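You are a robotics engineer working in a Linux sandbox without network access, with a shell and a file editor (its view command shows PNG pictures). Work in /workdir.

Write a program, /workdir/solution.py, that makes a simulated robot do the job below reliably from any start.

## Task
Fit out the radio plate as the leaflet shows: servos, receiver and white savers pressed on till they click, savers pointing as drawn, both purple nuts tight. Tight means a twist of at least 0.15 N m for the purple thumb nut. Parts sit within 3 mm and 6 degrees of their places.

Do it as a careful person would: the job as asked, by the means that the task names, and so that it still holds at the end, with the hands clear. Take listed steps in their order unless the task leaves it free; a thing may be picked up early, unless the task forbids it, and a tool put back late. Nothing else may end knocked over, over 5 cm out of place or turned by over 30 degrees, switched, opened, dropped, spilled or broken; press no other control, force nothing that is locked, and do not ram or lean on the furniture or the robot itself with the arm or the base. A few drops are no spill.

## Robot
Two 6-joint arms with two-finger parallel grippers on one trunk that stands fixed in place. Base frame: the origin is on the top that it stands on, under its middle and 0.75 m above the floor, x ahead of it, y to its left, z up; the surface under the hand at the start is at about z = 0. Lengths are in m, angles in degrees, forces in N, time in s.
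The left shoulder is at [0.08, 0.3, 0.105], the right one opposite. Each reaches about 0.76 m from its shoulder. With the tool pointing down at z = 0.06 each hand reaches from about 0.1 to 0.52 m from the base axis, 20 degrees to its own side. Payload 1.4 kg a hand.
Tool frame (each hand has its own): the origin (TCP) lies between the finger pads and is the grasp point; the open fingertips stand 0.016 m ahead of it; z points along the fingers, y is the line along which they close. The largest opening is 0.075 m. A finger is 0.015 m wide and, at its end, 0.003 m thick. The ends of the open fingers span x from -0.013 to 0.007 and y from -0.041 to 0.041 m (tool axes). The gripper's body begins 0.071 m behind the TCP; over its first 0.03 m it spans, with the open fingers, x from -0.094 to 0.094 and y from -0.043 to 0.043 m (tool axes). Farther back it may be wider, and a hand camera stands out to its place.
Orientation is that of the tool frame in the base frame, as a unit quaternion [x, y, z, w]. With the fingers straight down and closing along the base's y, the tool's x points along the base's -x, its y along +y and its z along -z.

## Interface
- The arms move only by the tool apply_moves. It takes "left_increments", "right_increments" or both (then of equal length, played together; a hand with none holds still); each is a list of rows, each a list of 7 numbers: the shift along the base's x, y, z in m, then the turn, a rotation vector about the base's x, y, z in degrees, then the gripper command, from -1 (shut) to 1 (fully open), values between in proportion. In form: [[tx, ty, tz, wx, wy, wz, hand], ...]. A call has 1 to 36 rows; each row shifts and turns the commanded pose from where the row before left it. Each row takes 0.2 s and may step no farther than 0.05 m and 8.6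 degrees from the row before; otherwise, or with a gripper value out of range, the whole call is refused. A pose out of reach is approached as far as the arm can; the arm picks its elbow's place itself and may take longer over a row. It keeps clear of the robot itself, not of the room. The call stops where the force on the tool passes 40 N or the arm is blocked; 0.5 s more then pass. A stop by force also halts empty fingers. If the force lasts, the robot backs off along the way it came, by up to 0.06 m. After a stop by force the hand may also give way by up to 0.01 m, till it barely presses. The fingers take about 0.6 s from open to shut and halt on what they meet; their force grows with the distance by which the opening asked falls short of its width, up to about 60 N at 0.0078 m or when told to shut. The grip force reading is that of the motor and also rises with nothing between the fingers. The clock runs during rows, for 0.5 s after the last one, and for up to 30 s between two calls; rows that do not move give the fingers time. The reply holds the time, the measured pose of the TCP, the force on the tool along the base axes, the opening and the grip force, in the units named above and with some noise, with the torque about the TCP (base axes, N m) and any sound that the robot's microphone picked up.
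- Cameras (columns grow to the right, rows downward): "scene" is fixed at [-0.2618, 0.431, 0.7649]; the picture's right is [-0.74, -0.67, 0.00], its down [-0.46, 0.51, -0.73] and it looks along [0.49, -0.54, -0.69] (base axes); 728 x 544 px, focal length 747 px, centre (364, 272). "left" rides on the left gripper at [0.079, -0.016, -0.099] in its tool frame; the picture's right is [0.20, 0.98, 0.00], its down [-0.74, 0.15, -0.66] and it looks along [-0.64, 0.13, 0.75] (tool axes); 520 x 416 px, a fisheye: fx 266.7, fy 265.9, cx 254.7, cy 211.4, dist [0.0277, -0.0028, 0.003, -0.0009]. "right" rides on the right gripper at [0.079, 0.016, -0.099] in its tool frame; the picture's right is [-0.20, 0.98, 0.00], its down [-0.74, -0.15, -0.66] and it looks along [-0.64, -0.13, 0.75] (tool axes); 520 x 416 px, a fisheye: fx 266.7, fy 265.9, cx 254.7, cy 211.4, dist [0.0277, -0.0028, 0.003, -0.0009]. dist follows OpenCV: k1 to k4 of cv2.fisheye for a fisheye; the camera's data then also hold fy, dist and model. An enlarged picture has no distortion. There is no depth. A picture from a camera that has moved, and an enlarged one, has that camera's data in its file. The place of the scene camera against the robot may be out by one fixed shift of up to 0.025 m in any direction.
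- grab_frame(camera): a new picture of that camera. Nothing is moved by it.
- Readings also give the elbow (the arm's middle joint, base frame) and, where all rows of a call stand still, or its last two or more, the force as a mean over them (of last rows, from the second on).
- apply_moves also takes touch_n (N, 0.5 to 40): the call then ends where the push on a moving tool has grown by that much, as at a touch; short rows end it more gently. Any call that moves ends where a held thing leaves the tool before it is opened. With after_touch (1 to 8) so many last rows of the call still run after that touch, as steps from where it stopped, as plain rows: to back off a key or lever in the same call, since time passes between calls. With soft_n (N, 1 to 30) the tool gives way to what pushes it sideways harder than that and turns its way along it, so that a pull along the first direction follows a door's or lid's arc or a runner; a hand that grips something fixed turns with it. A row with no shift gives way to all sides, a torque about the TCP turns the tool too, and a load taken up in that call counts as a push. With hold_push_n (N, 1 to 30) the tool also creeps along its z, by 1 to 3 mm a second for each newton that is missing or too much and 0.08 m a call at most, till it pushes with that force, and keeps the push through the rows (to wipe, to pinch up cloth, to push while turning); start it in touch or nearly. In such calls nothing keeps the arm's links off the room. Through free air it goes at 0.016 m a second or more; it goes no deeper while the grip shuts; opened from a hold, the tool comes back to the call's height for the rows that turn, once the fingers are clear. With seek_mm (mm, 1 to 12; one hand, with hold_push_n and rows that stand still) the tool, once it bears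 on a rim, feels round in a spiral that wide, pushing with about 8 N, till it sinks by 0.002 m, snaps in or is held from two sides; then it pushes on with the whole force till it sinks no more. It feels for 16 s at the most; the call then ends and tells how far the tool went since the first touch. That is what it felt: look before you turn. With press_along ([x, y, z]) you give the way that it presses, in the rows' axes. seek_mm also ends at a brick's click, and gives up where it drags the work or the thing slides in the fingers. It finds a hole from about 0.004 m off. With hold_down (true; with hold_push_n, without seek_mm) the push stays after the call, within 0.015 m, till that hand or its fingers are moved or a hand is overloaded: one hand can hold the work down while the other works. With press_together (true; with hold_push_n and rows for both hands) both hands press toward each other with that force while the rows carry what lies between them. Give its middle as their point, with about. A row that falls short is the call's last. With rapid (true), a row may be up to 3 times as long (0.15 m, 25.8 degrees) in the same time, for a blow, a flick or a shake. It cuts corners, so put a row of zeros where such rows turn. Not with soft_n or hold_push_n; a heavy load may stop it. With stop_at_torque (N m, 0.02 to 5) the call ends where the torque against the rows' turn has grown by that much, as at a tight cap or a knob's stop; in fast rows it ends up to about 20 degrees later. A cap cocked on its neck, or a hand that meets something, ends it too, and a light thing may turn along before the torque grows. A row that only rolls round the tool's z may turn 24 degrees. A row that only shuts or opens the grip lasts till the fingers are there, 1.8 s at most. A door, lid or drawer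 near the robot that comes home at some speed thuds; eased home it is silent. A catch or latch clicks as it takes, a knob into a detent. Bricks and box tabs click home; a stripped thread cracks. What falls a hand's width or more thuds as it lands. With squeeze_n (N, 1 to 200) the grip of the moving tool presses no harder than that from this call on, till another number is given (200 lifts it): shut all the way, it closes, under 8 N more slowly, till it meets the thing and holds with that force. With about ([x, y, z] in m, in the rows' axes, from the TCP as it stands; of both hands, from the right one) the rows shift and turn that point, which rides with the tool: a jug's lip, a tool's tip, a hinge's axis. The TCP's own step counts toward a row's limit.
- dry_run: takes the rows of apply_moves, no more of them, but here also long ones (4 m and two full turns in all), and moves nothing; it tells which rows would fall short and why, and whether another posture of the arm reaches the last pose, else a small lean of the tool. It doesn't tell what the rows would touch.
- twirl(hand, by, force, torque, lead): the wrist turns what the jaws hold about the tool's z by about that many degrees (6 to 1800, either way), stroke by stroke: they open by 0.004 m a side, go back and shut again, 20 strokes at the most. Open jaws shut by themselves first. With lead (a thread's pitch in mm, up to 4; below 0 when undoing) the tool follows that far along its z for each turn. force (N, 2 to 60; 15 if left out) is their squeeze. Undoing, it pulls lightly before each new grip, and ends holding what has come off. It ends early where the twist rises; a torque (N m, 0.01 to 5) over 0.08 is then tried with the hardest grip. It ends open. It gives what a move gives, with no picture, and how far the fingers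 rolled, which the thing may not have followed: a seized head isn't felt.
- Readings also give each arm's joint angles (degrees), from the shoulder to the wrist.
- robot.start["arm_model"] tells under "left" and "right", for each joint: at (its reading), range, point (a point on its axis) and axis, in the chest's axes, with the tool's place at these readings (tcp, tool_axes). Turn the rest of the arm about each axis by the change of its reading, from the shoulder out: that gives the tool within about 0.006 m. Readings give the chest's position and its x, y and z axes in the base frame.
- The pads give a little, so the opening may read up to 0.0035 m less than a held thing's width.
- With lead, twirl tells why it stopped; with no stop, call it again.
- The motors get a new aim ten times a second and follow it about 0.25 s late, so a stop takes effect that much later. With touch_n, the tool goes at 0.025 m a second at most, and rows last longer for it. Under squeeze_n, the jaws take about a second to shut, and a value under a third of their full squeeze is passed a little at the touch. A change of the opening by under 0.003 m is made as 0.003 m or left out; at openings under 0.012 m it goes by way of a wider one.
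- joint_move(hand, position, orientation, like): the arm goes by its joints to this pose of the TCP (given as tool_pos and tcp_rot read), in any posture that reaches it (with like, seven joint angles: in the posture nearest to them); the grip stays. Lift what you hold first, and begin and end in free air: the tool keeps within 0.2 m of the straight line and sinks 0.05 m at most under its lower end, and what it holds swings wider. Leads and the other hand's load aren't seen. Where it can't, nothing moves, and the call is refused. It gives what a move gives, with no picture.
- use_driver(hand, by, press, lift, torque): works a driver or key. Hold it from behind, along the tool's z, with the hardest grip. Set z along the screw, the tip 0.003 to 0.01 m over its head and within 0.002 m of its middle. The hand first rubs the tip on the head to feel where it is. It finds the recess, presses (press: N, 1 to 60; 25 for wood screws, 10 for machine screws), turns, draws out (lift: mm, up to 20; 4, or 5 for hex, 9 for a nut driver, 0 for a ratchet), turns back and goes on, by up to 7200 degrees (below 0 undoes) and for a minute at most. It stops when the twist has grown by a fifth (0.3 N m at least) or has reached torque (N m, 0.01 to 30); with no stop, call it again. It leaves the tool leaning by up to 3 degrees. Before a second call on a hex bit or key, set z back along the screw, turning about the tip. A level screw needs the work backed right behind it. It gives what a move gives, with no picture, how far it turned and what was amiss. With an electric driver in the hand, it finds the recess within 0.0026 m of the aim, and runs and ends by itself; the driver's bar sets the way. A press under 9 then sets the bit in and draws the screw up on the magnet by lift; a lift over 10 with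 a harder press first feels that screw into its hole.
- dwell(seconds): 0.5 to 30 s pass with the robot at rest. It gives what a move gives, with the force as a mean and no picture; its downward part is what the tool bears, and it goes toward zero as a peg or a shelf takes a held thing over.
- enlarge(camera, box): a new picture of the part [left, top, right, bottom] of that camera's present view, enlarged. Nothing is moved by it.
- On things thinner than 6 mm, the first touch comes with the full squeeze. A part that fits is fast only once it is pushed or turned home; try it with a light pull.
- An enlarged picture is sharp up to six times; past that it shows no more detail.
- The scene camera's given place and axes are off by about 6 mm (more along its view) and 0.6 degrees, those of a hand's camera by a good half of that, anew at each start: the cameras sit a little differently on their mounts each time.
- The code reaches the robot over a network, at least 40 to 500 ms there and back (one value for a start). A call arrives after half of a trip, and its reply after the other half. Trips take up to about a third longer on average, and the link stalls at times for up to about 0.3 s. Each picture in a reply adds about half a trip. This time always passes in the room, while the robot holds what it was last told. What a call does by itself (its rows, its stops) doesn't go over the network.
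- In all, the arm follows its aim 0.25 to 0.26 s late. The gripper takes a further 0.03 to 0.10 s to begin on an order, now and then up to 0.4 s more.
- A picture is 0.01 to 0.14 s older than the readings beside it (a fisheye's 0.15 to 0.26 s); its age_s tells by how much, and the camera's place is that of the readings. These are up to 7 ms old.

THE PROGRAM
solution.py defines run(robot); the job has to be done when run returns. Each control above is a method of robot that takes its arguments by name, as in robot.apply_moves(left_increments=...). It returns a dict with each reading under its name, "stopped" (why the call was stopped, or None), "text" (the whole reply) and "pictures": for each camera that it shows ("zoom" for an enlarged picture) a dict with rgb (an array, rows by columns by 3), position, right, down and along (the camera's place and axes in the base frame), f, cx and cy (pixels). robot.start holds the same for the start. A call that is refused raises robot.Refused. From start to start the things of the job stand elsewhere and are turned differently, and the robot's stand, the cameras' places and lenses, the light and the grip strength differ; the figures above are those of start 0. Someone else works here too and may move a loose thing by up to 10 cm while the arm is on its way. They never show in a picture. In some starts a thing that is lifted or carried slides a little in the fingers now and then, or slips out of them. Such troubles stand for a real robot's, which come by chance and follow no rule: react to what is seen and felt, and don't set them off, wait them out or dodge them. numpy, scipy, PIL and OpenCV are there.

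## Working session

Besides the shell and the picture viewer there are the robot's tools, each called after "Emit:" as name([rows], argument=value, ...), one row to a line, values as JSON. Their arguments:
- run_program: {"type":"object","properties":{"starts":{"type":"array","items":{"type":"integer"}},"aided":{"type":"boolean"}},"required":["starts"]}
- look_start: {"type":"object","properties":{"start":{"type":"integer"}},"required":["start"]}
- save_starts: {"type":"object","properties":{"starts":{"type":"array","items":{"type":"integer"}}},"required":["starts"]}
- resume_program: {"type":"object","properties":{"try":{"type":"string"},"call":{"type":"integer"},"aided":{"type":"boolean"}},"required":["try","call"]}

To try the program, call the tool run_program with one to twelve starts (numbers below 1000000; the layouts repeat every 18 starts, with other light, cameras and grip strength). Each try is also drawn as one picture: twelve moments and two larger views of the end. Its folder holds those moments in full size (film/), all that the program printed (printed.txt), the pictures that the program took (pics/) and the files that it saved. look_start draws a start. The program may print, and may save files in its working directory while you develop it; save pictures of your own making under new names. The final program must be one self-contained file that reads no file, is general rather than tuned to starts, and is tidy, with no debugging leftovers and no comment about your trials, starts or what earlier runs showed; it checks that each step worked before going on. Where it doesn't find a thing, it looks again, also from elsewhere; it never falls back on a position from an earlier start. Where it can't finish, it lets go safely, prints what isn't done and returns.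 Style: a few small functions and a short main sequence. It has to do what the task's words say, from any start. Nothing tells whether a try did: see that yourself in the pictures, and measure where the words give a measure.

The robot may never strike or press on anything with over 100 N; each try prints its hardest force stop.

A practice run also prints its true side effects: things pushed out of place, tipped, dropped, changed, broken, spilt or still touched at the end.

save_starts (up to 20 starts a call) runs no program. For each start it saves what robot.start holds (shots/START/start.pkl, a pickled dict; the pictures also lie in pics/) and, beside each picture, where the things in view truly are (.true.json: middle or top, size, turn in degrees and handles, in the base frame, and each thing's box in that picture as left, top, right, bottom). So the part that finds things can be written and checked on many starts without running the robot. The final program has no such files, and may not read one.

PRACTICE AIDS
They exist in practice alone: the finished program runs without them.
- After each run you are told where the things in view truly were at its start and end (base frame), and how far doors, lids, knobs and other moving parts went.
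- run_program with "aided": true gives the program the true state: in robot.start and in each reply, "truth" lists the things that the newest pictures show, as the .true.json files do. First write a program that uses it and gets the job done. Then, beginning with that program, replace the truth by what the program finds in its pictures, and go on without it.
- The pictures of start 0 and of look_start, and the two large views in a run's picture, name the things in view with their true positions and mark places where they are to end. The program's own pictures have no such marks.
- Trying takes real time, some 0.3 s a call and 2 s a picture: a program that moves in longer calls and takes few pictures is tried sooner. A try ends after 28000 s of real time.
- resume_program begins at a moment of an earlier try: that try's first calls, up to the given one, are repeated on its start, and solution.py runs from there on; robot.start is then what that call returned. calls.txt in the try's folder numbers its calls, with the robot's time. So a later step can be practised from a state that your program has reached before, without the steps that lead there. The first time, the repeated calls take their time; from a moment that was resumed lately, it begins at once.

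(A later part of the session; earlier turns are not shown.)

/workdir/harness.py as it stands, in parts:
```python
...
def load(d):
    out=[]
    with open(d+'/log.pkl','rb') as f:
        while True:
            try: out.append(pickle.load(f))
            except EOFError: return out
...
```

```bash
cd /workdir; cat src/g_job.py dev.py solution.py harness.py build.py mont.py
```

```text
# ---------------------------------------------------------------- the bench: what is known, and how to look

ON_TABLE, IN_HAND = trust((6, 6, 3), (0.8, 0.8, 8)), trust((4, 0.5, 4), (1.5, 6, 1.5))


class Bench:
    """The arms, the plate and the parts. The joints' offsets and the plate's pose are estimated together."""

    def __init__(self, robot, parts):
        self.robot, self.parts = robot, parts
        self.arms = [Arm(robot, "right"), Arm(robot, "left")]
        self.state = np.zeros(15)
        self.doubt = np.diag(np.r_[np.full(12, 2.5 * DEG), 0.03, 0.03, 5 * DEG] ** 2)
        self.plate_found, self.calibrated = False, []
        self.bare = np.zeros(GRID_SIZE, bool)
        self.random = np.random.default_rng(0)

    @property
    def plate(self):
        return flat(*self.state[12:])

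    def things(self, without=None, plate=None):
        plate = self.plate if plate is None else plate
        known = [(PLATE, plate)] if self.plate_found else []
        return known + [(part.shape, part.pose if part.place is None else plate @ part.place)
                        for part in self.parts if part is not without and part.pose is not None]

    def obstacles(self, without=None):
        return Obstacles(self.things(without), self.bare)

    def travel(self, arm, T, part=None, held=None):
        goal = arm.reaches(T, margin=DEG)
        if goal is None:
            raise Setback("out of reach")
        points = hand_points(arm.opening if part is None else round(arm.width, 3))
        if part is not None:
            points = np.vstack([points, put(held, part.shape.hull)])
        if not arm.follow(route(arm, goal, self.obstacles(part), points)):
            raise Setback("the move was stopped: " + arm.reply["stopped"])

    def vantage(self, arm, target, distance, roll=None):
        """A safe tool pose from which the hand's camera sees the target ahead of the fingers."""
        obstacles, choices = self.obstacles(), []
        for _ in range(500):
            tilt, ahead = np.r_[self.random.normal(0, 22 * DEG, 2), 0], self.random.uniform(0.09, 0.36)
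            axes = turn(tilt) @ turn(self.random.uniform(0, 2 * np.pi) * Z) @ DOWN
            T = pose(target - axes @ [0.01, 0, ahead], axes)
            q = arm.reaches(T, margin=8 * DEG)
            if q is not None and T[2, 3] > 0.12:
                depth, risk = obstacles.risk(arm.side, q, hand_points(FULL_OPENING))
                wish = abs(q[5] - (arm.joints[5] if roll is None else roll)) / (25 * DEG) + abs(ahead - distance) / 0.04
                choices.append((wish + norm(tilt) / (20 * DEG) + 5 * risk + 1e3 * (depth > -0.03), T))
        if not choices:
            raise Setback("no place to look from")
        return min(choices, key=lambda choice: choice[0])[1]

    def learn(self, arm, plate_seen):
        """Kalman update from the plate as the arm has just seen it."""
        joints = slice(6 * self.arms.index(arm), 6 * self.arms.index(arm) + 6)
        reading, tool_on_plate = arm.joints - arm.offsets, inv(plate_seen) @ arm.tool

        def error(x):
            return gap(tool_at(arm.side, reading + x[joints]), flat(*x[12:]) @ tool_on_plate)

        x, noise = self.state, np.linalg.inv(trust(0.7, 0.25))
        for k in range(4):
            J = np.array([(error(x + 1e-6 * e) - error(x)) / 1e-6 for e in np.eye(15)]).T
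            if k == 0 and error(x) @ np.linalg.solve(J @ self.doubt @ J.T + noise, error(x)) > 60:
                self.unsettle_plate(0.02)
            gain = self.doubt @ J.T @ np.linalg.inv(J @ self.doubt @ J.T + noise)
            x = self.state - gain @ (error(x) + J @ (self.state - x))
        self.state, self.doubt, arm.offsets = x, self.doubt - gain @ J @ self.doubt, x[joints]
        return arm.tool @ inv(tool_on_plate)

    def unsettle_plate(self, shift):
        self.doubt[12:, 12:] += np.diag([shift, shift, shift / 0.1]) ** 2

    def see_plate(self, arm, reach=0.008, screens=(), near=None):
        """The plate's pose as this arm's camera has it; `near` is the place on it that matters."""
        deck = np.c_[rectangle(0, 0, 96, 44), np.full(4, DECK)] * MM
        if near is not None:
            deck[:, 0] = deck[:, 0].clip(*np.clip(near[0, 3], -0.04, 0.04) + [-0.056, 0.056])
        view = arm.zoom(put(self.plate, deck), reach)
        screens = [arm.fingers, *screens, *(thing for thing in self.things()[1:] if thing[1][2, 3] > 0.012)]
        rough = reach > 0.015
        guesses = [raised(self.plate, z) @ flat(0, 0, yaw * DEG) for yaw in (0, -4, 4, -8, 8)[:1 + 4 * rough]
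                   for z in (0, -0.012, 0.012)[:1 + 2 * rough]]
        match = recognise(PLATE, guesses, view, reach, trust(15, 4) if rough else trust(4, 1), screens)
        if match.score < 0.4 or match.support < 60:
            raise Setback("the plate is not where it was")
        return self.learn(arm, match.pose)

    def calibrate(self, arm):
        for roll, distance, reach in ((0, 0.2, 0.06), (-45, 0.16, 0.04), (-90, 0.12, 0.02), (10, 0.12, 0.02),
                                      (50, 0.2, 0.02), (90, 0.12, 0.02)):
            self.travel(arm, self.vantage(arm, put(self.plate, DECK * MM * Z), distance, roll * DEG))
            self.see_plate(arm, reach)
        self.calibrated.append(arm)

    def see_loose(self, arm, part, reach=0.02):
        view = arm.zoom(put(part.pose, part.shape.hull), reach)
        middle = put(part.pose, part.shape.middle)
        guesses = [turned(part.pose, yaw * DEG * Z, middle) for yaw in (0, -8, 8)]
        match = recognise(part.shape, guesses, view, reach, ON_TABLE, [arm.fingers])
        if match.score < 0.45:
            raise Setback("it is not where it was")
        return part.levelled(match.pose)

    def see_held(self, arm, part, held):
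        """The part's pose in the tool's frame."""
        view = arm.zoom(put(arm.tool @ held, part.shape.hull), 6 * MM)
        view.pose = arm.mount
        screens = [(fingers_shape(arm.width), np.eye(4))]
        starts = [nudge(held, np.array([x * MM, 0, z * MM, 0, pitch * DEG, 0]))
                  for x, z, pitch in ((0, 0, 0), (2, 0, 0), (-2, 0, 0), (0, 2, 0), (0, -2, 0), (0, 0, 5), (0, 0, -5))]
        match = max((Match([(part.shape, view)], T, IN_HAND, held, screens) for T in starts), key=lambda match: match.score)
        if match.score < 0.4:
            raise Setback("it is not in the fingers as it should be")
        return match.pose


# ---------------------------------------------------------------- picking and placing

def pick(bench, arm, part, grasp, lean):
    """Takes the part and lifts it; gives its pose in the tool's frame."""
    arm.opening = grasp.opening
    bench.travel(arm, raised(leaning(arm, part.pose @ grasp.pose, lean), 0.03))
    part.pose = bench.see_loose(arm, part)
    T = leaning(arm, part.pose @ grasp.pose, lean)
    arm.settle(raised(T, 0.025), 1.5 * MM)
    arm.glide(T)
    arm.settle(T, 1.0 * MM, 4)
    arm.grip(0)
    if abs(arm.width - grasp.width + MM) > 3 * MM:
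        raise Setback("the grasp missed")
    arm.glide(raised(arm.tool, 0.03))
    return bench.see_held(arm, part, inv(grasp.pose))


def set_down(bench, arm, part, grasp, held, T):
    bench.travel(arm, raised(T, 0.03) @ inv(held), part, held)
    held = bench.see_held(arm, part, held)
    arm.glide(raised(T, 0.006) @ inv(held))
    arm.glide(raised(T, -0.003) @ inv(held), 3 * MM)
    part.pose = T
    arm.grip(grasp.opening)
    arm.glide(raised(arm.tool, 0.033))


"""Development hooks: logging, overlays and truth-based stand-ins."""
import sys,time,os; sys.path.insert(0,'/workdir')
import sol
from sol import *
from harness import Log
from PIL import Image
np.set_printoptions(precision=1,suppress=True,linewidth=200)
U=np.r_[[MM]*3,[DEG]*3]
class S: n=0; robot=None
def say(*a): print('[%d]'%S.robot.n,*a,flush=True)
def overlay(tag,view,items,screens=()):
    img=view.rgb.copy()
    for shape,T in items:
        for u in visible_edges(shape,T,view,screens)[1]: cv2.circle(img,tuple(np.round(u*16).astype(int)),10,(0,255,0),-1,cv2.LINE_AA,4)
    cv2.putText(img,'%d %s'%(S.robot.n,tag),(3,16),0,.55,(255,0,255),2)
    os.makedirs('ov',exist_ok=True); Image.fromarray(img).save('ov/%04d_%s.jpg'%(S.robot.n,tag.split()[0]),quality=85)
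best={}
_M=Match.__init__
def M(self,sightings,start,prior,expected=None,screens=(),**k):
    _M(self,sightings,start,prior,expected,screens,**k)
    if 'm' not in best or self.score>best['m'].score: best.update(m=self,s=sightings,screens=screens)
Match.__init__=M
def watch(cls,name,show):
    f=getattr(cls,name)
    def g(*a,**k):
        best.clear(); out=None; t=time.time()
        try:
            out=f(*a,**k); return out
        finally:
            if 'm' in best:
                m=best['m']; shape,view=best['s'][0]; overlay('%s %.2f'%(name,m.score),view,[(shape,m.pose)],best['screens'])
                say(name,'score %.2f/%d'%(m.score,m.support),'' if out is None else show(out,*a),'%.1fs'%(time.time()-t))
    setattr(cls,name,g)
watch(Arm,'find_mount',lambda o,arm:gap(arm.given_mount,arm.mount)/U)
watch(Bench,'see_plate',lambda o,b,arm,*a:(gap(b.plate,o)/U,b.state[12:]/[MM,MM,DEG],arm.offsets/DEG))
watch(Bench,'see_loose',lambda o,b,arm,part,*a:gap(part.pose,o)/U)
watch(Bench,'see_held',lambda o,b,arm,part,held:gap(held,o)/U)
_call=Arm.call
PLAIN=('stops so far','left','right_','chest','t:','right joints','left joints')
def call(self,control,**k):
    r=_call(self,control,**k); extra=[l for l in r['text'].split('\n') if not l.startswith(PLAIN)]
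    if extra: say('  >>',control,' | '.join(extra))
    return r
Arm.call=call
def wrap(robot):
    S.robot=Log(robot); return S.robot
def truth_poses(robot,parts,items=None):
    items=list(robot.start['truth'] if items is None else items); out={}
    for part in parts:
        key=part.name.split()[0]
        for t in items:
            if t['name'].startswith(key):
                items.remove(t)
                R=turn((t['yaw']+70)*DEG*Z)@ON_ITS_SIDE[1][:3,:3] if t['tilt']>45 else turn(t['yaw']*DEG*Z)
                out[part]=pose(t['centre']-R@part.shape.middle,R); break
    return out
def cheat(bench,robot):
    t=[t for t in robot.start['truth'] if t['name']=='radio plate'][0]
    bench.state[12:]=t['centre'][0],t['centre'][1],t['yaw']*DEG; bench.plate_found=True
    for part,T in truth_poses(robot,bench.parts).items(): part.pose=T
    P=np.array([p.pose[:3,3] for p in bench.parts if p.pose is not None])
    bench.bare=(GRID[...,0]<max(.46,P[:,0].max()+.03))&(GRID[...,1]>P[:,1].min()-.05)&(GRID[...,1]<.5)
def tell(robot,*keys):
    r=robot.grab_frame(camera='scene')
    say('truth',[(t['name'][:9],t['centre'],t['yaw'],t['tilt']) for t in r['truth'] if t['name'].startswith(keys)])
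import sys; sys.path.insert(0,'/workdir')
from dev import *
def run(robot):
    robot=wrap(robot)
    parts=[servo('blue'),servo('red'),receiver(),battery(),bar(),nut(),nut(),saver(),saver()]
    bench=Bench(robot,parts); cheat(bench,robot); arm=bench.arms[0]
    arm.find_mount(); bench.calibrate(arm); arm.grip(0)
    for tag,x,y,z in (('table',-52,62,0),('deck',-52,0,39.5),('rx',14,0,41),('bat',66,0,41)):
        P=min((in_plate(x,y,z)@pose((0,0,0),turn(a*DEG*Z)@DOWN)@pose((MM,0,-FINGERTIP)) for a in((0,180) if tag=='table' else (90,270))),key=lambda P:abs(joints_for('right',bench.plate@P)[5]))
        bench.travel(arm,raised(bench.plate@P,.025 if z else .06)); plate=bench.see_plate(arm,near=P)
        arm.glide(raised(plate@P,.012)); arm.settle(raised(plate@P,.012))
        arm.glide(raised(plate@P,-.012),1.5*MM,touch_n=5); plate=bench.see_plate(arm,near=P)
        say('PROBE',tag,put(inv(plate)@arm.tool,FINGERTIP*Z)/MM,arm.reply['right_contact_force']); arm.glide(raised(arm.tool,.025 if z else .06))
    for part,place in ((parts[0],in_plate(-74,0,13.5)),(parts[2],in_plate(14,0,39.5)),(parts[3],in_plate(66,0,39.5))):
        for k in range(4):
            _,grasp,lean,stop=plan([arm],part,bench.plate@place,bench.obstacles(part))
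            held=pick(bench,arm,part,grasp,lean)
            if stop is None: break
            set_down(bench,arm,part,grasp,held,stop)
        goal=min(part.twins(place),key=lambda P:stance_cost(arm,bench.plate@P@inv(held),grasp,bench.obstacles(part),.02))
        bench.travel(arm,raised(bench.plate@goal,part.entry+.012)@inv(held),part,held)
        def look(tag):
            h=bench.see_held(arm,part,held); plate=bench.see_plate(arm,screens=[(part.shape,arm.tool@h)],near=goal)
            say('OFF',part.name,tag,gap(goal,inv(plate)@arm.tool@h)/U,arm.reply['right_contact_force']); return h,plate
        held,plate=look('hover')
        T=raised(plate@goal,part.entry+.003)@inv(held); arm.glide(T,3*MM); arm.settle(T,.5*MM)
        held,plate=look('low')
        arm.play(np.zeros((30,6)),hold_push_n=20,seek_mm=3); arm.aim=arm.read_pose
        held,plate=look('sought')
        arm.play(np.zeros((15,6)),hold_push_n=30); arm.aim=arm.read_pose
        held,plate=look('pushed')
        arm.grip(grasp.width+.008); arm.glide(raised(arm.tool,.04)); part.place=goal; tell(robot,part.name[:4],'radio')
import pickle,os,time,numpy as np
class Log:
    """Proxy that records every call (without the pixels) in log.pkl."""
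    def __init__(s,robot):
        s._r=robot; s.start=robot.start; s.Refused=robot.Refused; s.n=0; s.f=open('log.pkl','wb'); s._w('start',{},robot.start)
    def _w(s,name,k,r):
        r=dict(r); r['pictures']={c:{a:b for a,b in p.items() if a!='rgb'} for c,p in r.get('pictures',{}).items()}
        pickle.dump((s.n,name,k,r),s.f); s.f.flush()
    def note(s,tag,**k):
        pickle.dump((s.n,'note:'+tag,k,{}),s.f); s.f.flush()
    def __getattr__(s,name):
        def call(**k):
            r=getattr(s._r,name)(**k); s.n+=1; s._w(name,k,r); return r
        return call
def load(d):
    out=[]
    with open(d+'/log.pkl','rb') as f:
        while True:
            try: out.append(pickle.load(f))
            except EOFError: return out
def pics(d):
    """call number -> picture dict with rgb, for calls that took a picture"""
    from PIL import Image
    import glob
    files=sorted(f for f in glob.glob(d+'/pics/*.png') if not os.path.basename(f).startswith('000_'))
    L=[e for e in load(d) if e[1] in('enlarge','grab_frame')]
    out={}
    for e,f in zip(L,files):
        p=dict(next(iter(e[3]['pictures'].values()))); p['file']=f; p['camera']=e[2]['camera']; out[e[0]]=p
    return out
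def rgb(p):
    from PIL import Image
    p=dict(p); p['rgb']=np.array(Image.open(p['file']).convert('RGB')); return p
import glob
open('/workdir/sol.py','w').write(''.join(open(f).read() for f in sorted(glob.glob('/workdir/src/*.py'))).rstrip()+'\n')
import sys
from PIL import Image, ImageDraw
def mont(files,out,cols=2,scale=1.0,label=True):
    ims=[Image.open(f).convert('RGB') for f in files]
    ims=[i.resize((int(i.width*scale),int(i.height*scale)),Image.LANCZOS) for i in ims]
    w=max(i.width for i in ims);h=max(i.height for i in ims)
    rows=(len(ims)+cols-1)//cols
    M=Image.new('RGB',(w*cols,h*rows))
    for k,i in enumerate(ims):
        M.paste(i,((k%cols)*w,(k//cols)*h))
        if label:
            ImageDraw.Draw(M).text(((k%cols)*w+3,(k//cols)*h+3),'/'.join(files[k].split('/')[-3:]).replace('/pics','').replace('.png',''),fill=(255,0,255))
    M.save(out)
if __name__=='__main__':
    mont(sys.argv[4:],sys.argv[1],int(sys.argv[2]),float(sys.argv[3]))
```

View /workdir/start0/pics/000_scene.png

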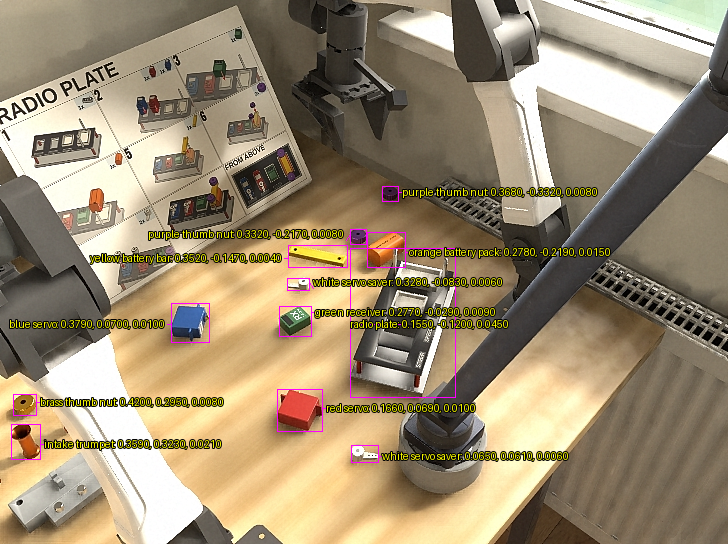

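View /workdir/tmp/a.png

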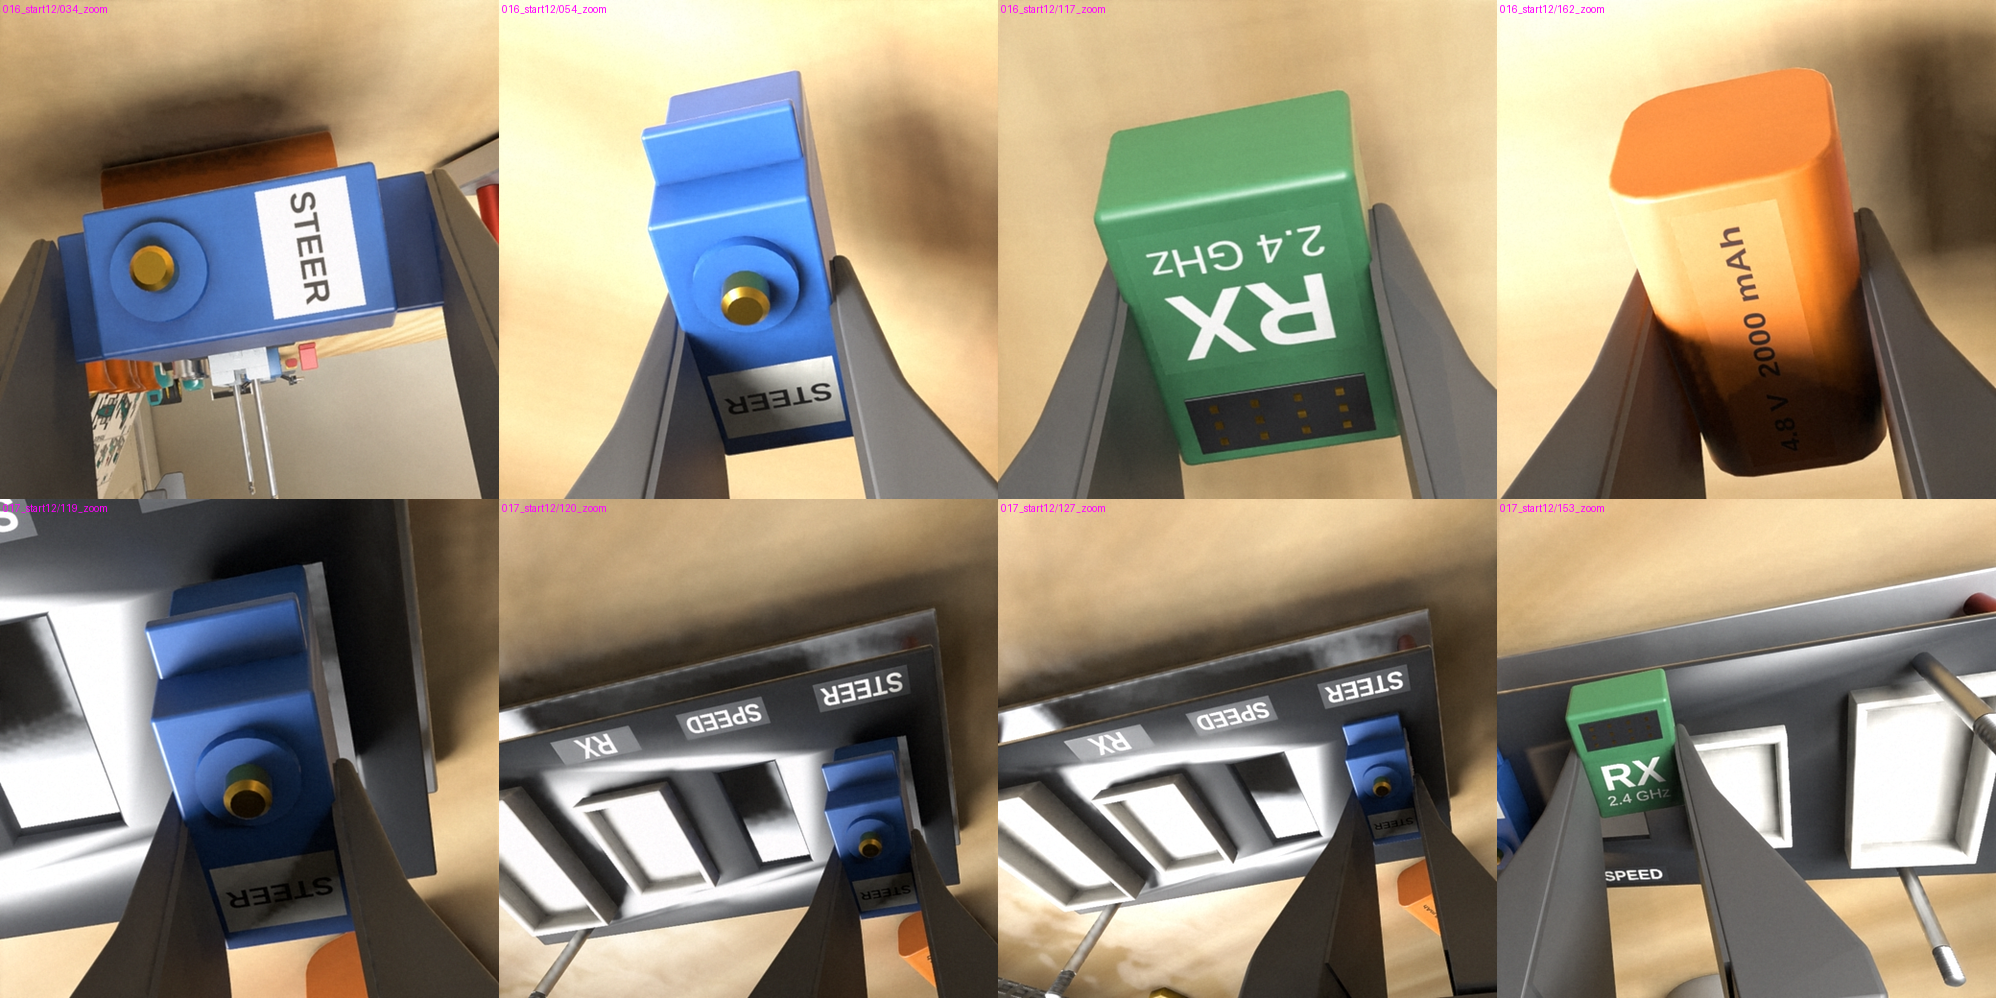

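```bash
cd /workdir; cat refine.py | head -70; ls runs | tr '\n' ' '; ls tmp | tr '\n' ' '; cat runs/017_start12/printed.txt | cut -c1-220 | head -70
```

```text
from vis import *
def refine(make,p,free,views,iters=6,sigmas=(2.5,2,1.5,1.2,1.2,1.2),reg=2.0,inner=0.5):
    """views: list of dict(cams,T,info,T0,others); refines the free sizes of make(p) together with the poses"""
    p=dict(p)
    for it in range(iters):
        S=make(p); dP=[]
        for k in free:
            for h in (1e-3,-1e-3):
                q=dict(p); q[k]+=h; S2=make(q)
                if S2.P.shape==S.P.shape: break
            dP.append((S2.P-S.P)/h)
        dP=np.array(dP); Hs=np.eye(len(free))/reg**2; gs=np.zeros(len(free)); sg=sigmas[min(it,len(sigmas)-1)]; sc=[]
        for v in views:
            v['T'],s,_,_=fit(S,v['T'],v['cams'],v['info'],v.get('T0'),v.get('others',()),sigmas=(sg*1.5,sg,sg),inner=inner); sc.append(s); v['score']=s
            A=[];B=[];o=[];ws=[]
            for cam in v['cams']:
                i,outl=seen(S,v['T'],cam,v.get('others',()))
                if len(i)<4: continue
                W,uv,t,n=across(S,v['T'],cam,i); off,q=match(cam.F,uv,t,n,sg)
                J=jac(cam,W,n,v['T'][:3,3]); A.append(J); B.append(np.einsum('kij,ij->ik',dP[:,i]@v['T'][:3,:3].T,J[:,:3])); o.append(off)
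                ws.append(S.w[i]*np.where(outl,1,inner)*q/(1+(off/sg)**2)**2/(1.5*sg)**2)
            if not A: continue
            A,B,o,w=map(np.concatenate,(A,B,o,ws))
            Haa=A.T@(A*w[:,None])+v['info']; Hab=A.T@(B*w[:,None]); ga=A.T@(w*o)+v['info']@gap(v['T'],v.get('T0',v['T']))
            Hs+=B.T@(B*w[:,None])-Hab.T@np.linalg.solve(Haa,Hab); gs+=B.T@(w*o)-Hab.T@np.linalg.solve(Haa,ga)
        d=np.linalg.solve(Hs,gs)*1.3
        for k,x in zip(free,d): p[k]=round(float(p[k]+x),3)
    print('score',np.mean(sc).round(3),{k:(round(p[k],2),round(float(e),2)) for k,e in zip(free,np.sqrt(np.diag(np.linalg.inv(Hs))))})
    return p
002_start0 003_start0 004_start1 004_start14 004_start5 004_start9 005_start7 006_start7 007_start11 007_start7 008_start1 009_start11 009_start13 009_start14 009_start3 009_start4 009_start7 010_start0 011_start3 012_start3 013_start8 014_start5 015_start12 016_start12 017_start12 017_start2 a.png b.png ba0.py c.png e1.py f0.py f1.py j1.py j2.py k0.py lay.py p1.py p2.py platefits.pkl platefits2.pkl plot.py s1.py t0.py [6] find_mount score 0.67/723 [-2.1 -0.1  8.1 -0.1 -0.   0.2] 4.2s
[8] see_plate score 0.68/604 (array([-0.1, -0.1,  0. , -0. ,  0. ,  0. ]), array([ 196.8,  -90.1, -111.5]), array([-0.4, -0.6,  0.8, -2. ,  0.8,  0.4])) 1.4s
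[10] see_plate score 0.73/557 (array([-0.4, -0.5, -0.5, -0. , -0. , -0.1]), array([ 198. ,  -88.2, -113.7]), array([ 0.2,  0.3,  0.2, -2.1,  1.7,  2.9])) 1.5s
[12] see_plate score 0.74/589 (array([-0.8,  0.8,  0.8,  0.1,  0.2,  0.2]), array([ 197.6,  -88.7, -113.6]), array([-0. ,  0.2,  0.3, -2.1,  1.6,  2.7])) 1.1s
[14] see_plate score 0.71/604 (array([-0.9,  0.2, -0.2,  0.2,  0.4, -0.3]), array([ 197.5,  -89.1, -113.8]), array([ 0.1,  0.1,  0.4, -2.1,  1.7,  2.9])) 1.2s
[16] see_plate score 0.64/576 (array([ 0.8, -0.1,  0.7, -0.1, -0. , -0.1]), array([ 197.5,  -89. , -113.7]), array([ 0.1,  0. ,  0.5, -2.1,  1.7,  2.8])) 1.2s
[18] see_plate score 0.77/625 (array([-2.3, -0.7, -1.2,  0.1,  0.6, -0.1]), array([ 197.2,  -89.3, -113.8]), array([ 0.1, -0.1,  0.5, -2.1,  1.7,  2.8])) 1.2s
[21] see_plate score 0.75/296 (array([-1.2, -0.2,  0.3,  0.5,  0.3,  0.4]), array([ 197.4,  -89.5, -113.8]), array([ 0.1, -0. ,  0.4, -2.1,  1.7,  2.9])) 1.1s
[29]   >> apply_moves stopped in row 15 (right hand): the force on the tool changed by as much as was asked; the commanded pose now lies on the row's line, as far along as the tool got
[30] see_plate score 0.49/303 (array([-1.7,  0.8,  0.6,  0.2,  1. ,  0.6]), array([ 196.6,  -89.3, -113.4]), array([ 0.2, -0.2,  0.5, -2.1,  1.8,  2.7])) 1.0s
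[30] PROBE table [-48.7  63.4   0.3] [-0.6, -0.1, 0.3]
[33] see_plate score 0.62/389 (array([-0.9, -0.8,  0.7,  0.1, -0.1,  0.1]), array([ 196.7,  -89.3, -113.5]), array([ 0.2, -0.1,  0.5, -2.1,  1.8,  2.8])) 1.0s
[38]   >> apply_moves stopped in row 12 (right hand): the force on the tool changed by as much as was asked; the commanded pose now lies on the row's line, as far along as the tool got
[39] see_plate score 0.58/386 (array([-1. , -1.1,  0.5,  0. , -0.1,  0.1]), array([ 196.6,  -89.4, -113.4]), array([ 0.2, -0.1,  0.4, -2.1,  1.8,  2.8])) 0.9s
[39] PROBE deck [-50.9  -1.1  40.8] [-0.4, -1.3, -0.5]
[42] see_plate score 0.72/447 (array([-0.8, -1.4, -0.2, -0.1,  0.1, -0.2]), array([ 196.6,  -89.4, -113.5]), array([ 0.2, -0. ,  0.4, -2.1,  1.8,  2.8])) 0.9s
[46]   >> apply_moves stopped in row 10 (right hand): the force on the tool changed by as much as was asked; the commanded pose now lies on the row's line, as far along as the tool got
[47] see_plate score 0.72/433 (array([-0.9, -1.1,  0.1, -0.2,  0.1, -0.3]), array([ 196.5,  -89.4, -113.5]), array([ 0.2, -0. ,  0.4, -2.1,  1.8,  2.8])) 0.9s
[47] PROBE rx [12.9 -0.6 41.8] [-1.0, 1.1, 0.1]
[50] see_plate score 0.68/415 (array([-1.7, -2.4, -1.5, -0.4,  0.1, -0. ]), array([ 196.7,  -89.6, -113.6]), array([ 0.1, -0. ,  0.4, -2.1,  1.8,  2.9])) 0.8s
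[58]   >> apply_moves stopped in row 5 (right hand): the force on the tool changed by as much as was asked; the commanded pose now lies on the row's line, as far along as the tool got
[59] see_plate score 0.68/409 (array([-1.9, -0.5, -0.4, -0.3, -0.1,  0.1]), array([ 196.6,  -89.4, -113.7]), array([ 0.1, -0. ,  0.4, -2.1,  1.8,  3. ])) 0.9s
[59] PROBE bat [68.8 -3.8 55. ] [0.0, -1.0, 0.2]
[63] see_loose score 0.64/421 [ 8.8  0.2 -2.7  0.  -0.  -1.4] 1.1s
[69] see_held score 0.53/406 [ 0.  -0.2  0.3  0.  -0.3 -0.3] 1.2s
[72] see_held score 0.62/410 [ 1.3 -0.   2.4 -0.5  4.2 -0.5] 0.9s
[78] see_loose score 0.72/446 [ 6.5 -2.6 -4.7  0.   0.   0.9] 0.9s
[85] see_held score 0.64/305 [ 0.2 -0.1  0.6 -0.1 -0.1  0.2] 1.1s
[87] see_held score 0.60/306 [ 0.1 -0.  -0.3  0.1 -0.5 -0.1] 1.1s
[88] see_plate score 0.61/407 (array([-0.9, -0.8,  0.6,  0.1,  0.1,  0.1]), array([ 196.8,  -89.5, -113.7]), array([ 0.1,  0. ,  0.4, -2.2,  1.8,  3. ])) 1.0s
[88] OFF blue servo hover [-1.1  2.  39.2  0.7 -0.1 -0. ] [-0.1, -0.9, 1.0]
[96] see_held score 0.60/305 [ 0.1  0.  -0.  -0.1  0.1  0.1] 1.0s
[97] see_plate score 0.61/409 (array([-0. ,  0.2,  0.6,  0.3, -0. ,  0.1]), array([ 197.2,  -89.6, -113.8]), array([-0. ,  0.1,  0.3, -2.1,  1.8,  3. ])) 0.9s
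[97] OFF blue servo low [ 2.2 -1.7 28.  -0.2 -0.6  0.1] [1.4, 1.7, -1.0]
[98]   >> apply_moves the right tool went since the first touch: [0.0001, 0.0001, -0.0001]
[99] see_held score 0.49/307 [-1.7 -0.7  2.   0.1  0.2  0. ] 2.0s
[100] see_plate score 0.61/423 (array([-0.3,  0.3, -0.2,  0.2,  0.1, -0. ]), array([ 197.3,  -89.7, -113.9]), array([-0. ,  0.1,  0.3, -2.1,  1.8,  3. ])) 1.5s
[100] OFF blue servo sought [-0.1  2.5 -1.3  0.6  1.4  0.5] [-0.2, -2.7, 9.5]
[101]   >> apply_moves heard: snap
[102] see_held score 0.49/308 [-0.5  0.  -0.1 -0.  -0.7 -0.3] 1.3s
[103] see_plate score 0.59/429 (array([-2.7, -1.1, -3. , -0.4,  0.2,  0.3]), array([ 196.9,  -90. , -113.8]), array([-0. , -0. ,  0.4, -2.1,  1.8,  2.9])) 1.6s
[103] OFF blue servo pushed [-0.2  3.6 -2.7  1.   2.2  0.4] [2.0, -2.9, 31.0]
[106] truth [('radio pla', [0.187, -0.089, 0.045], -114.0, 0), ('blue serv', [0.217, -0.021, 0.038], -114.0, 0)]
[108] see_loose score 0.64/264 [ 7.9 -5.1 -4.9  0.   0.  -0.1] 1.6s
[122] see_held score 0.62/218 [ 0.2 -0.3  0.7 -0.4 -0.7 -0.9] 0.9s
[125] see_held score 0.64/217 [ 0.4 -0.  -0.5  0.2  0.5  0.2] 1.1s
[126] see_plate score 0.64/330 (array([-2.9, -0.6, -0.6,  0. ,  0.8,  0.1]), array([ 196.7,  -90.1, -113.7]), array([ 0. , -0.1,  0.4, -2.1,  1.9,  2.9])) 1.1s
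[126] OFF green receiver hover [-28.3  30.2  10.8   8.8   7.8  -0.6] [0.9, -1.6, 22.9]
[134] see_held score 0.56/214 [ 0.5  0.7 -2.4 -0.9 -4.9  0.5] 1.0s
[135] see_plate score 0.64/334 (array([-2.1, -0.9, -1.5, -0.2,  0.9, -0.1]), array([ 196.6,  -90. , -113.6]), array([ 0.1, -0.1,  0.4, -2.1,  1.9,  2.9])) 1.0s
[135] OFF green receiver low [-28.9  30.7  10.8   3.9   7.9  -0.6] [-0.3, -3.9, 17.5]
[136]   >> apply_moves stopped in row 1 (right hand): the force on the tool passed its limit at 40 N (the readings are from after the stop); the commanded pose is now the measured one
[137] see_held score 0.66/216 [-1.9  0.   1.8 -1.7 -1.7 -1. ] 1.0s
[138] see_plate score 0.66/347 (array([ 0.4,  0.7,  1.4,  0.4,  0.3, -0.2]), array([ 197.2,  -90.4, -113.8]), array([-0.1, -0.1,  0.4, -2.1,  1.9,  2.9])) 1.0s
[138] OFF green receiver sought [-30.1  22.1   2.2   0.2   5.7   0.6] [-1.4, 0.5, 3.9]
[140] see_held score 0.66/216 [ 0.   0.1 -0.  -0.2 -0.1 -0.1] 1.1s
[141] see_plate score 0.66/368 (array([-0.5, -0.9, -3.3, -0.4,  0.6, -0.3]), array([ 196.9,  -90. , -113.7]), array([ 0.1, -0.1,  0.3, -2.1,  2. ,  2.9])) 1.0s
[141] OFF green receiver pushed [-30.3  22.1   2.4   0.3   6.5   0.7] [-9.6, -2.8, 29.3]
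[144] truth [('radio pla', [0.187, -0.089, 0.045], -114.0, 0), ('green rec', [0.217, -0.079, 0.051], -116.0, 0)]
[146] see_loose score 0.68/183 [11.4 -1.3 -3.   0.   0.  -0.1] 0.9s
[160] see_held score 0.36/145  0.9s
Traceback (most recent call last):
  File "solution.py", line 17, in run
    held=pick(bench,arm,part,grasp,lean)
  File "/workdir/sol.py", line 938, in pick
    return bench.see_held(arm, part, inv(grasp.pose))
```

```bash
cd /workdir; python3 - <<'E'
import json
for t in json.load(open('shots/0/pics/000_scene.true.json')) if isinstance(json.load(open('shots/0/pics/000_scene.true.json')),list) else json.load(open('shots/0/pics/000_scene.true.json')).values(): print(t)
E
sed -n 1,60p shapes.py | cut -c1-200; python3 mont.py tmp/a.png 3 1.2 $(ls runs/017_start12/pics/*zoom.png | sed -n '4p;5p;6p;7p;9p;10p')
```

```text
0.0
[{'name': 'radio plate', 'centre': [0.155, -0.12, 0.045], 'size': [0.2, 0.096, 0.09], 'yaw': -65.0, 'tilt': 0, 'foot_top_z': [0.0, 0.09], 'box': [350, 248, 455, 397]}, {'name': 'orange battery pack', 'centre': [0.278, -0.219, 0.015], 'size': [0.029, 0.052, 0.029], 'yaw': -4.0, 'tilt': 0, 'foot_top_z': [0.0, 0.029], 'box': [367, 232, 405, 267]}, {'name': 'yellow battery bar', 'centre': [0.352, -0.147, 0.004], 'size': [0.018, 0.088, 0.008], 'yaw': -64.0, 'tilt': 0, 'foot_top_z': [0.0, 0.008], 'box': [288, 245, 347, 267]}, {'name': 'blue servo', 'centre': [0.379, 0.07, 0.01], 'size': [0.02, 0.054, 0.044], 'yaw': -31.0, 'tilt': 90, 'foot_top_z': [0.0, 0.02], 'box': [171, 303, 209, 342]}, {'name': 'white servo saver', 'centre': [0.065, 0.061, 0.006], 'size': [0.015, 0.031, 0.012], 'yaw': -52.0, 'tilt': 0, 'foot_top_z': [0.0, 0.012], 'box': [351, 445, 378, 462]}, {'name': 'red servo', 'centre': [0.166, 0.069, 0.01], 'size': [0.02, 0.054, 0.044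], 'yaw': 44.0, 'tilt': 90, 'foot_top_z': [0.0, 0.02], 'box': [277, 389, 322, 431]}, {'name': 'white servo saver', 'centre': [0.328, -0.083, 0.006], 'size': [0.015, 0.031, 0.012], 'yaw': 131.0, 'tilt': 0, 'foot_top_z': [0.0, 0.012], 'box': [287, 278, 309, 290]}, {'name': 'green receiver', 'centre': [0.277, -0.029, 0.009], 'size': [0.026, 0.036, 0.017], 'yaw': -9.0, 'tilt': 0, 'foot_top_z': [0.0, 0.017], 'box': [279, 306, 311, 336]}, {'name': 'purple thumb nut', 'centre': [0.332, -0.217, 0.008], 'size': [0.024, 0.024, 0.015], 'yaw': -94.0, 'tilt': 0, 'foot_top_z': [0.0, 0.015], 'box': [350, 229, 366, 244]}, {'name': 'purple thumb nut', 'centre': [0.368, -0.332, 0.008], 'size': [0.024, 0.024, 0.015], 'yaw': 101.0, 'tilt': 0, 'foot_top_z': [0.0, 0.015], 'box': [382, 186, 398, 201]}, {'name': 'intake trumpet', 'centre': [0.355, 0.271, 0.021], 'size': [0.022, 0.021, 0.042], 'yaw': -90.0, 'tilt': 0, 'foot_top_z': [0.0, 0.042]}, {'name': 'intake trumpet', 'centre': [0.359, 0.323, 0.021], 'size': [0.022, 0.021, 0.042], 'yaw': -90.0, 'tilt': 0, 'foot_top_z': [0.0, 0.042], 'box': [11, 424, 40, 459]}, {'name': 'brass thumb nut', 'centre': [0.42, 0.295, 0.008], 'size': [0.024, 0.024, 0.015], 'yaw': -90.0, 'tilt': 0, 'foot_top_z': [0.0, 0.015], 'box': [13, 394, 36, 415]}, {'name': 'intake trumpet', 'centre': [0.359, 0.219, 0.021], 'size': [0.022, 0.021, 0.042], 'yaw': -90.0, 'tilt': 0, 'foot_top_z': [0.0, 0.042]}, {'name': 'brass thumb nut', 'centre': [0.42, 0.36, 0.008], 'size': [0.024, 0.024, 0.015], 'yaw': -90.0, 'tilt': 0, 'foot_top_z': [0.0, 0.015]}, {'name': 'intake trumpet', 'centre': [0.355, 0.375, 0.021], 'size': [0.022, 0.021, 0.042], 'yaw': -90.0, 'tilt': 0, 'foot_top_z': [0.0, 0.042]}]
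from vis import *
def loft(s,A,B,weight=1.0):
    """Convex piece between two 3-D outlines; only its silhouette counts."""
    A,B=np.array(A,float),np.array(B,float); c=np.vstack([A,B]).mean(0); n=len(A)
    N=np.array([np.cross(B[(i+1)%n]-A[i],B[i]-A[(i+1)%n]) for i in range(n)]); N/=np.linalg.norm(N,axis=1)[:,None]
    N*=np.sign(((A+B)/2-c)[0]@N[0])
    for i in range(n): s.line(A[i],B[i],N[i],N[i-1],False,weight)
    P=np.vstack([A,B])*MM; s.solids.append(planes(P)); s.corners.append(P)
    return N
FINGER={'f0': 5.2, 'b0': -7.0, 't0': 2.9, 'z0': 16, 'zb': 16, 'f1': 5.3, 'b1': -26.8, 't1': 7.6, 'z1': -10.9, 'f2': 5.6, 'b2': -57.5, 't2': 19.5, 'y0': 0.1, 'y2': 3.1, 'bo': 0.0}
def finger_shape(width,p=FINGER):
    s=Shape(1.0)
    for sg in (1,-1):
        def level(f,b,t,z,zb,y): return [[f,sg*(width/2+y),z],[f,sg*(width/2+t),z],[b+p['bo']*t/7,sg*(width/2+t),zb],[b,sg*(width/2+y),zb]]
        L=[level(p['f0'],p['b0'],p['t0'],p['z0'],p['zb'],p['y0']),level(p['f1'],p['b1'],p['t1'],p['z1'],p['z1'],p['y0']),level(p['f2'],p['b2'],p['t2'],-40,-40,p['y2'])]
        N=loft(s,L[0],L[1]); loft(s,L[1],L[2],.7)
        for i in range(4): s.line(L[0][i],L[0][(i+1)%4],N[i],[0,0,1],False,3)
    return s.done()
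SERVO=dict(a=10,b=20,h=37,f0=27,f1=29.5,fa=9.5,fb=27,sy=-10,br=6.5,bh=39,sr=3,sh=44,l0=3,l1=17,la=8.5)
def servo_shape(p=SERVO):
    s=Shape(1.0)
    s.prism(rect(0,0,p['a'],p['b']),0,p['h'])
    for sg in (1,-1): s.prism(rect(0,sg*(p['fb']+p['b']-1)/2,p['fa'],(p['fb']-p['b']+1)/2),p['f0'],p['f1'])
    s.prism(ring(0,p['sy'],p['br']),p['h'],p['bh'],.7,0,.7); s.prism(ring(0,p['sy'],p['sr']),p['bh'],p['sh'],1.5,1,1.5)
    s.rim(rect(0,(p['l0']+p['l1'])/2,p['la'],(p['l1']-p['l0'])/2),p['h'],weight=1.5)
    return s.done()
RX=dict(a=13,b=18,h=17,l0=7,l1=15.5,la=10)
def receiver_shape(p=RX):
    s=Shape(1.0); s.prism(rect(0,0,p['a'],p['b']),0,p['h'])
    s.rim(rect(0,(p['l0']+p['l1'])/2,p['la'],(p['l1']-p['l0'])/2),p['h'],weight=2)
    return s.done()
PACK=dict(a=14.5,b=26,h=29,r=7)
def battery_shape(p=PACK):
    s=Shape(1.2); s.frame=rx(np.pi/2); r=p['r']; t=np.linspace(0,np.pi/2,8)
    poly=np.vstack([c+r*np.c_[np.cos(t+k*np.pi/2),np.sin(t+k*np.pi/2)] for k,c in enumerate(np.roll(rect(0,p['h']/2,p['a']-r,p['h']/2-r),2,0))])
    s.prism(poly,-p['b'],p['b']); return s.done()
BAR=dict(a=9,b=44,h=8,y=35,r=3)
def bar_shape(p=BAR):
    s=Shape(1.2); s.prism(rect(0,0,p['a'],p['b']),0,p['h'])
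    for y in (-p['y'],p['y']): s.rim(ring(0,y,p['r'],24),p['h'],1,-1,3)
    return s.done()
NUT=dict(r=11.8,z=5,h=15,n=6,hole=2.6,top=11.8)
def nut_shape(p=NUT):
    s=Shape(0.8); s.prism(ring(0,0,p['r']),p['z'],p['h']-.5,0); s.rim(ring(0,0,p['top']),p['h']); s.prism(ring(0,0,p['n']),0,p['z'],0); s.rim(ring(0,0,p['hole'],24),p['h'],1,-1,3)
    return s.done()
SAVER=dict(r=7.5,h=12,w0=4.5,w1=3,y1=-20.5,a0=0,a1=3.5,hole=2.3,d0=-12,d1=-16,d2=-20,dr=.9)
def saver_shape(p=SAVER):
    s=Shape(0.7); s.prism(ring(0,0,p['r']),0,p['h']); t=np.linspace(np.pi,2*np.pi,9)
    s.prism(np.vstack([np.c_[p['w1']*np.cos(t),p['y1']+p['w1']*np.sin(t)],[[p['w0'],-5],[-p['w0'],-5]]]),p['a0'],p['a1'])
    s.rim(ring(0,0,p['hole'],24),p['h'],1,-1,2)
    for k in ('d0','d1','d2'): s.rim(ring(0,p[k],p['dr'],8),p['a1'],1,-1,2)
    return s.done()
```

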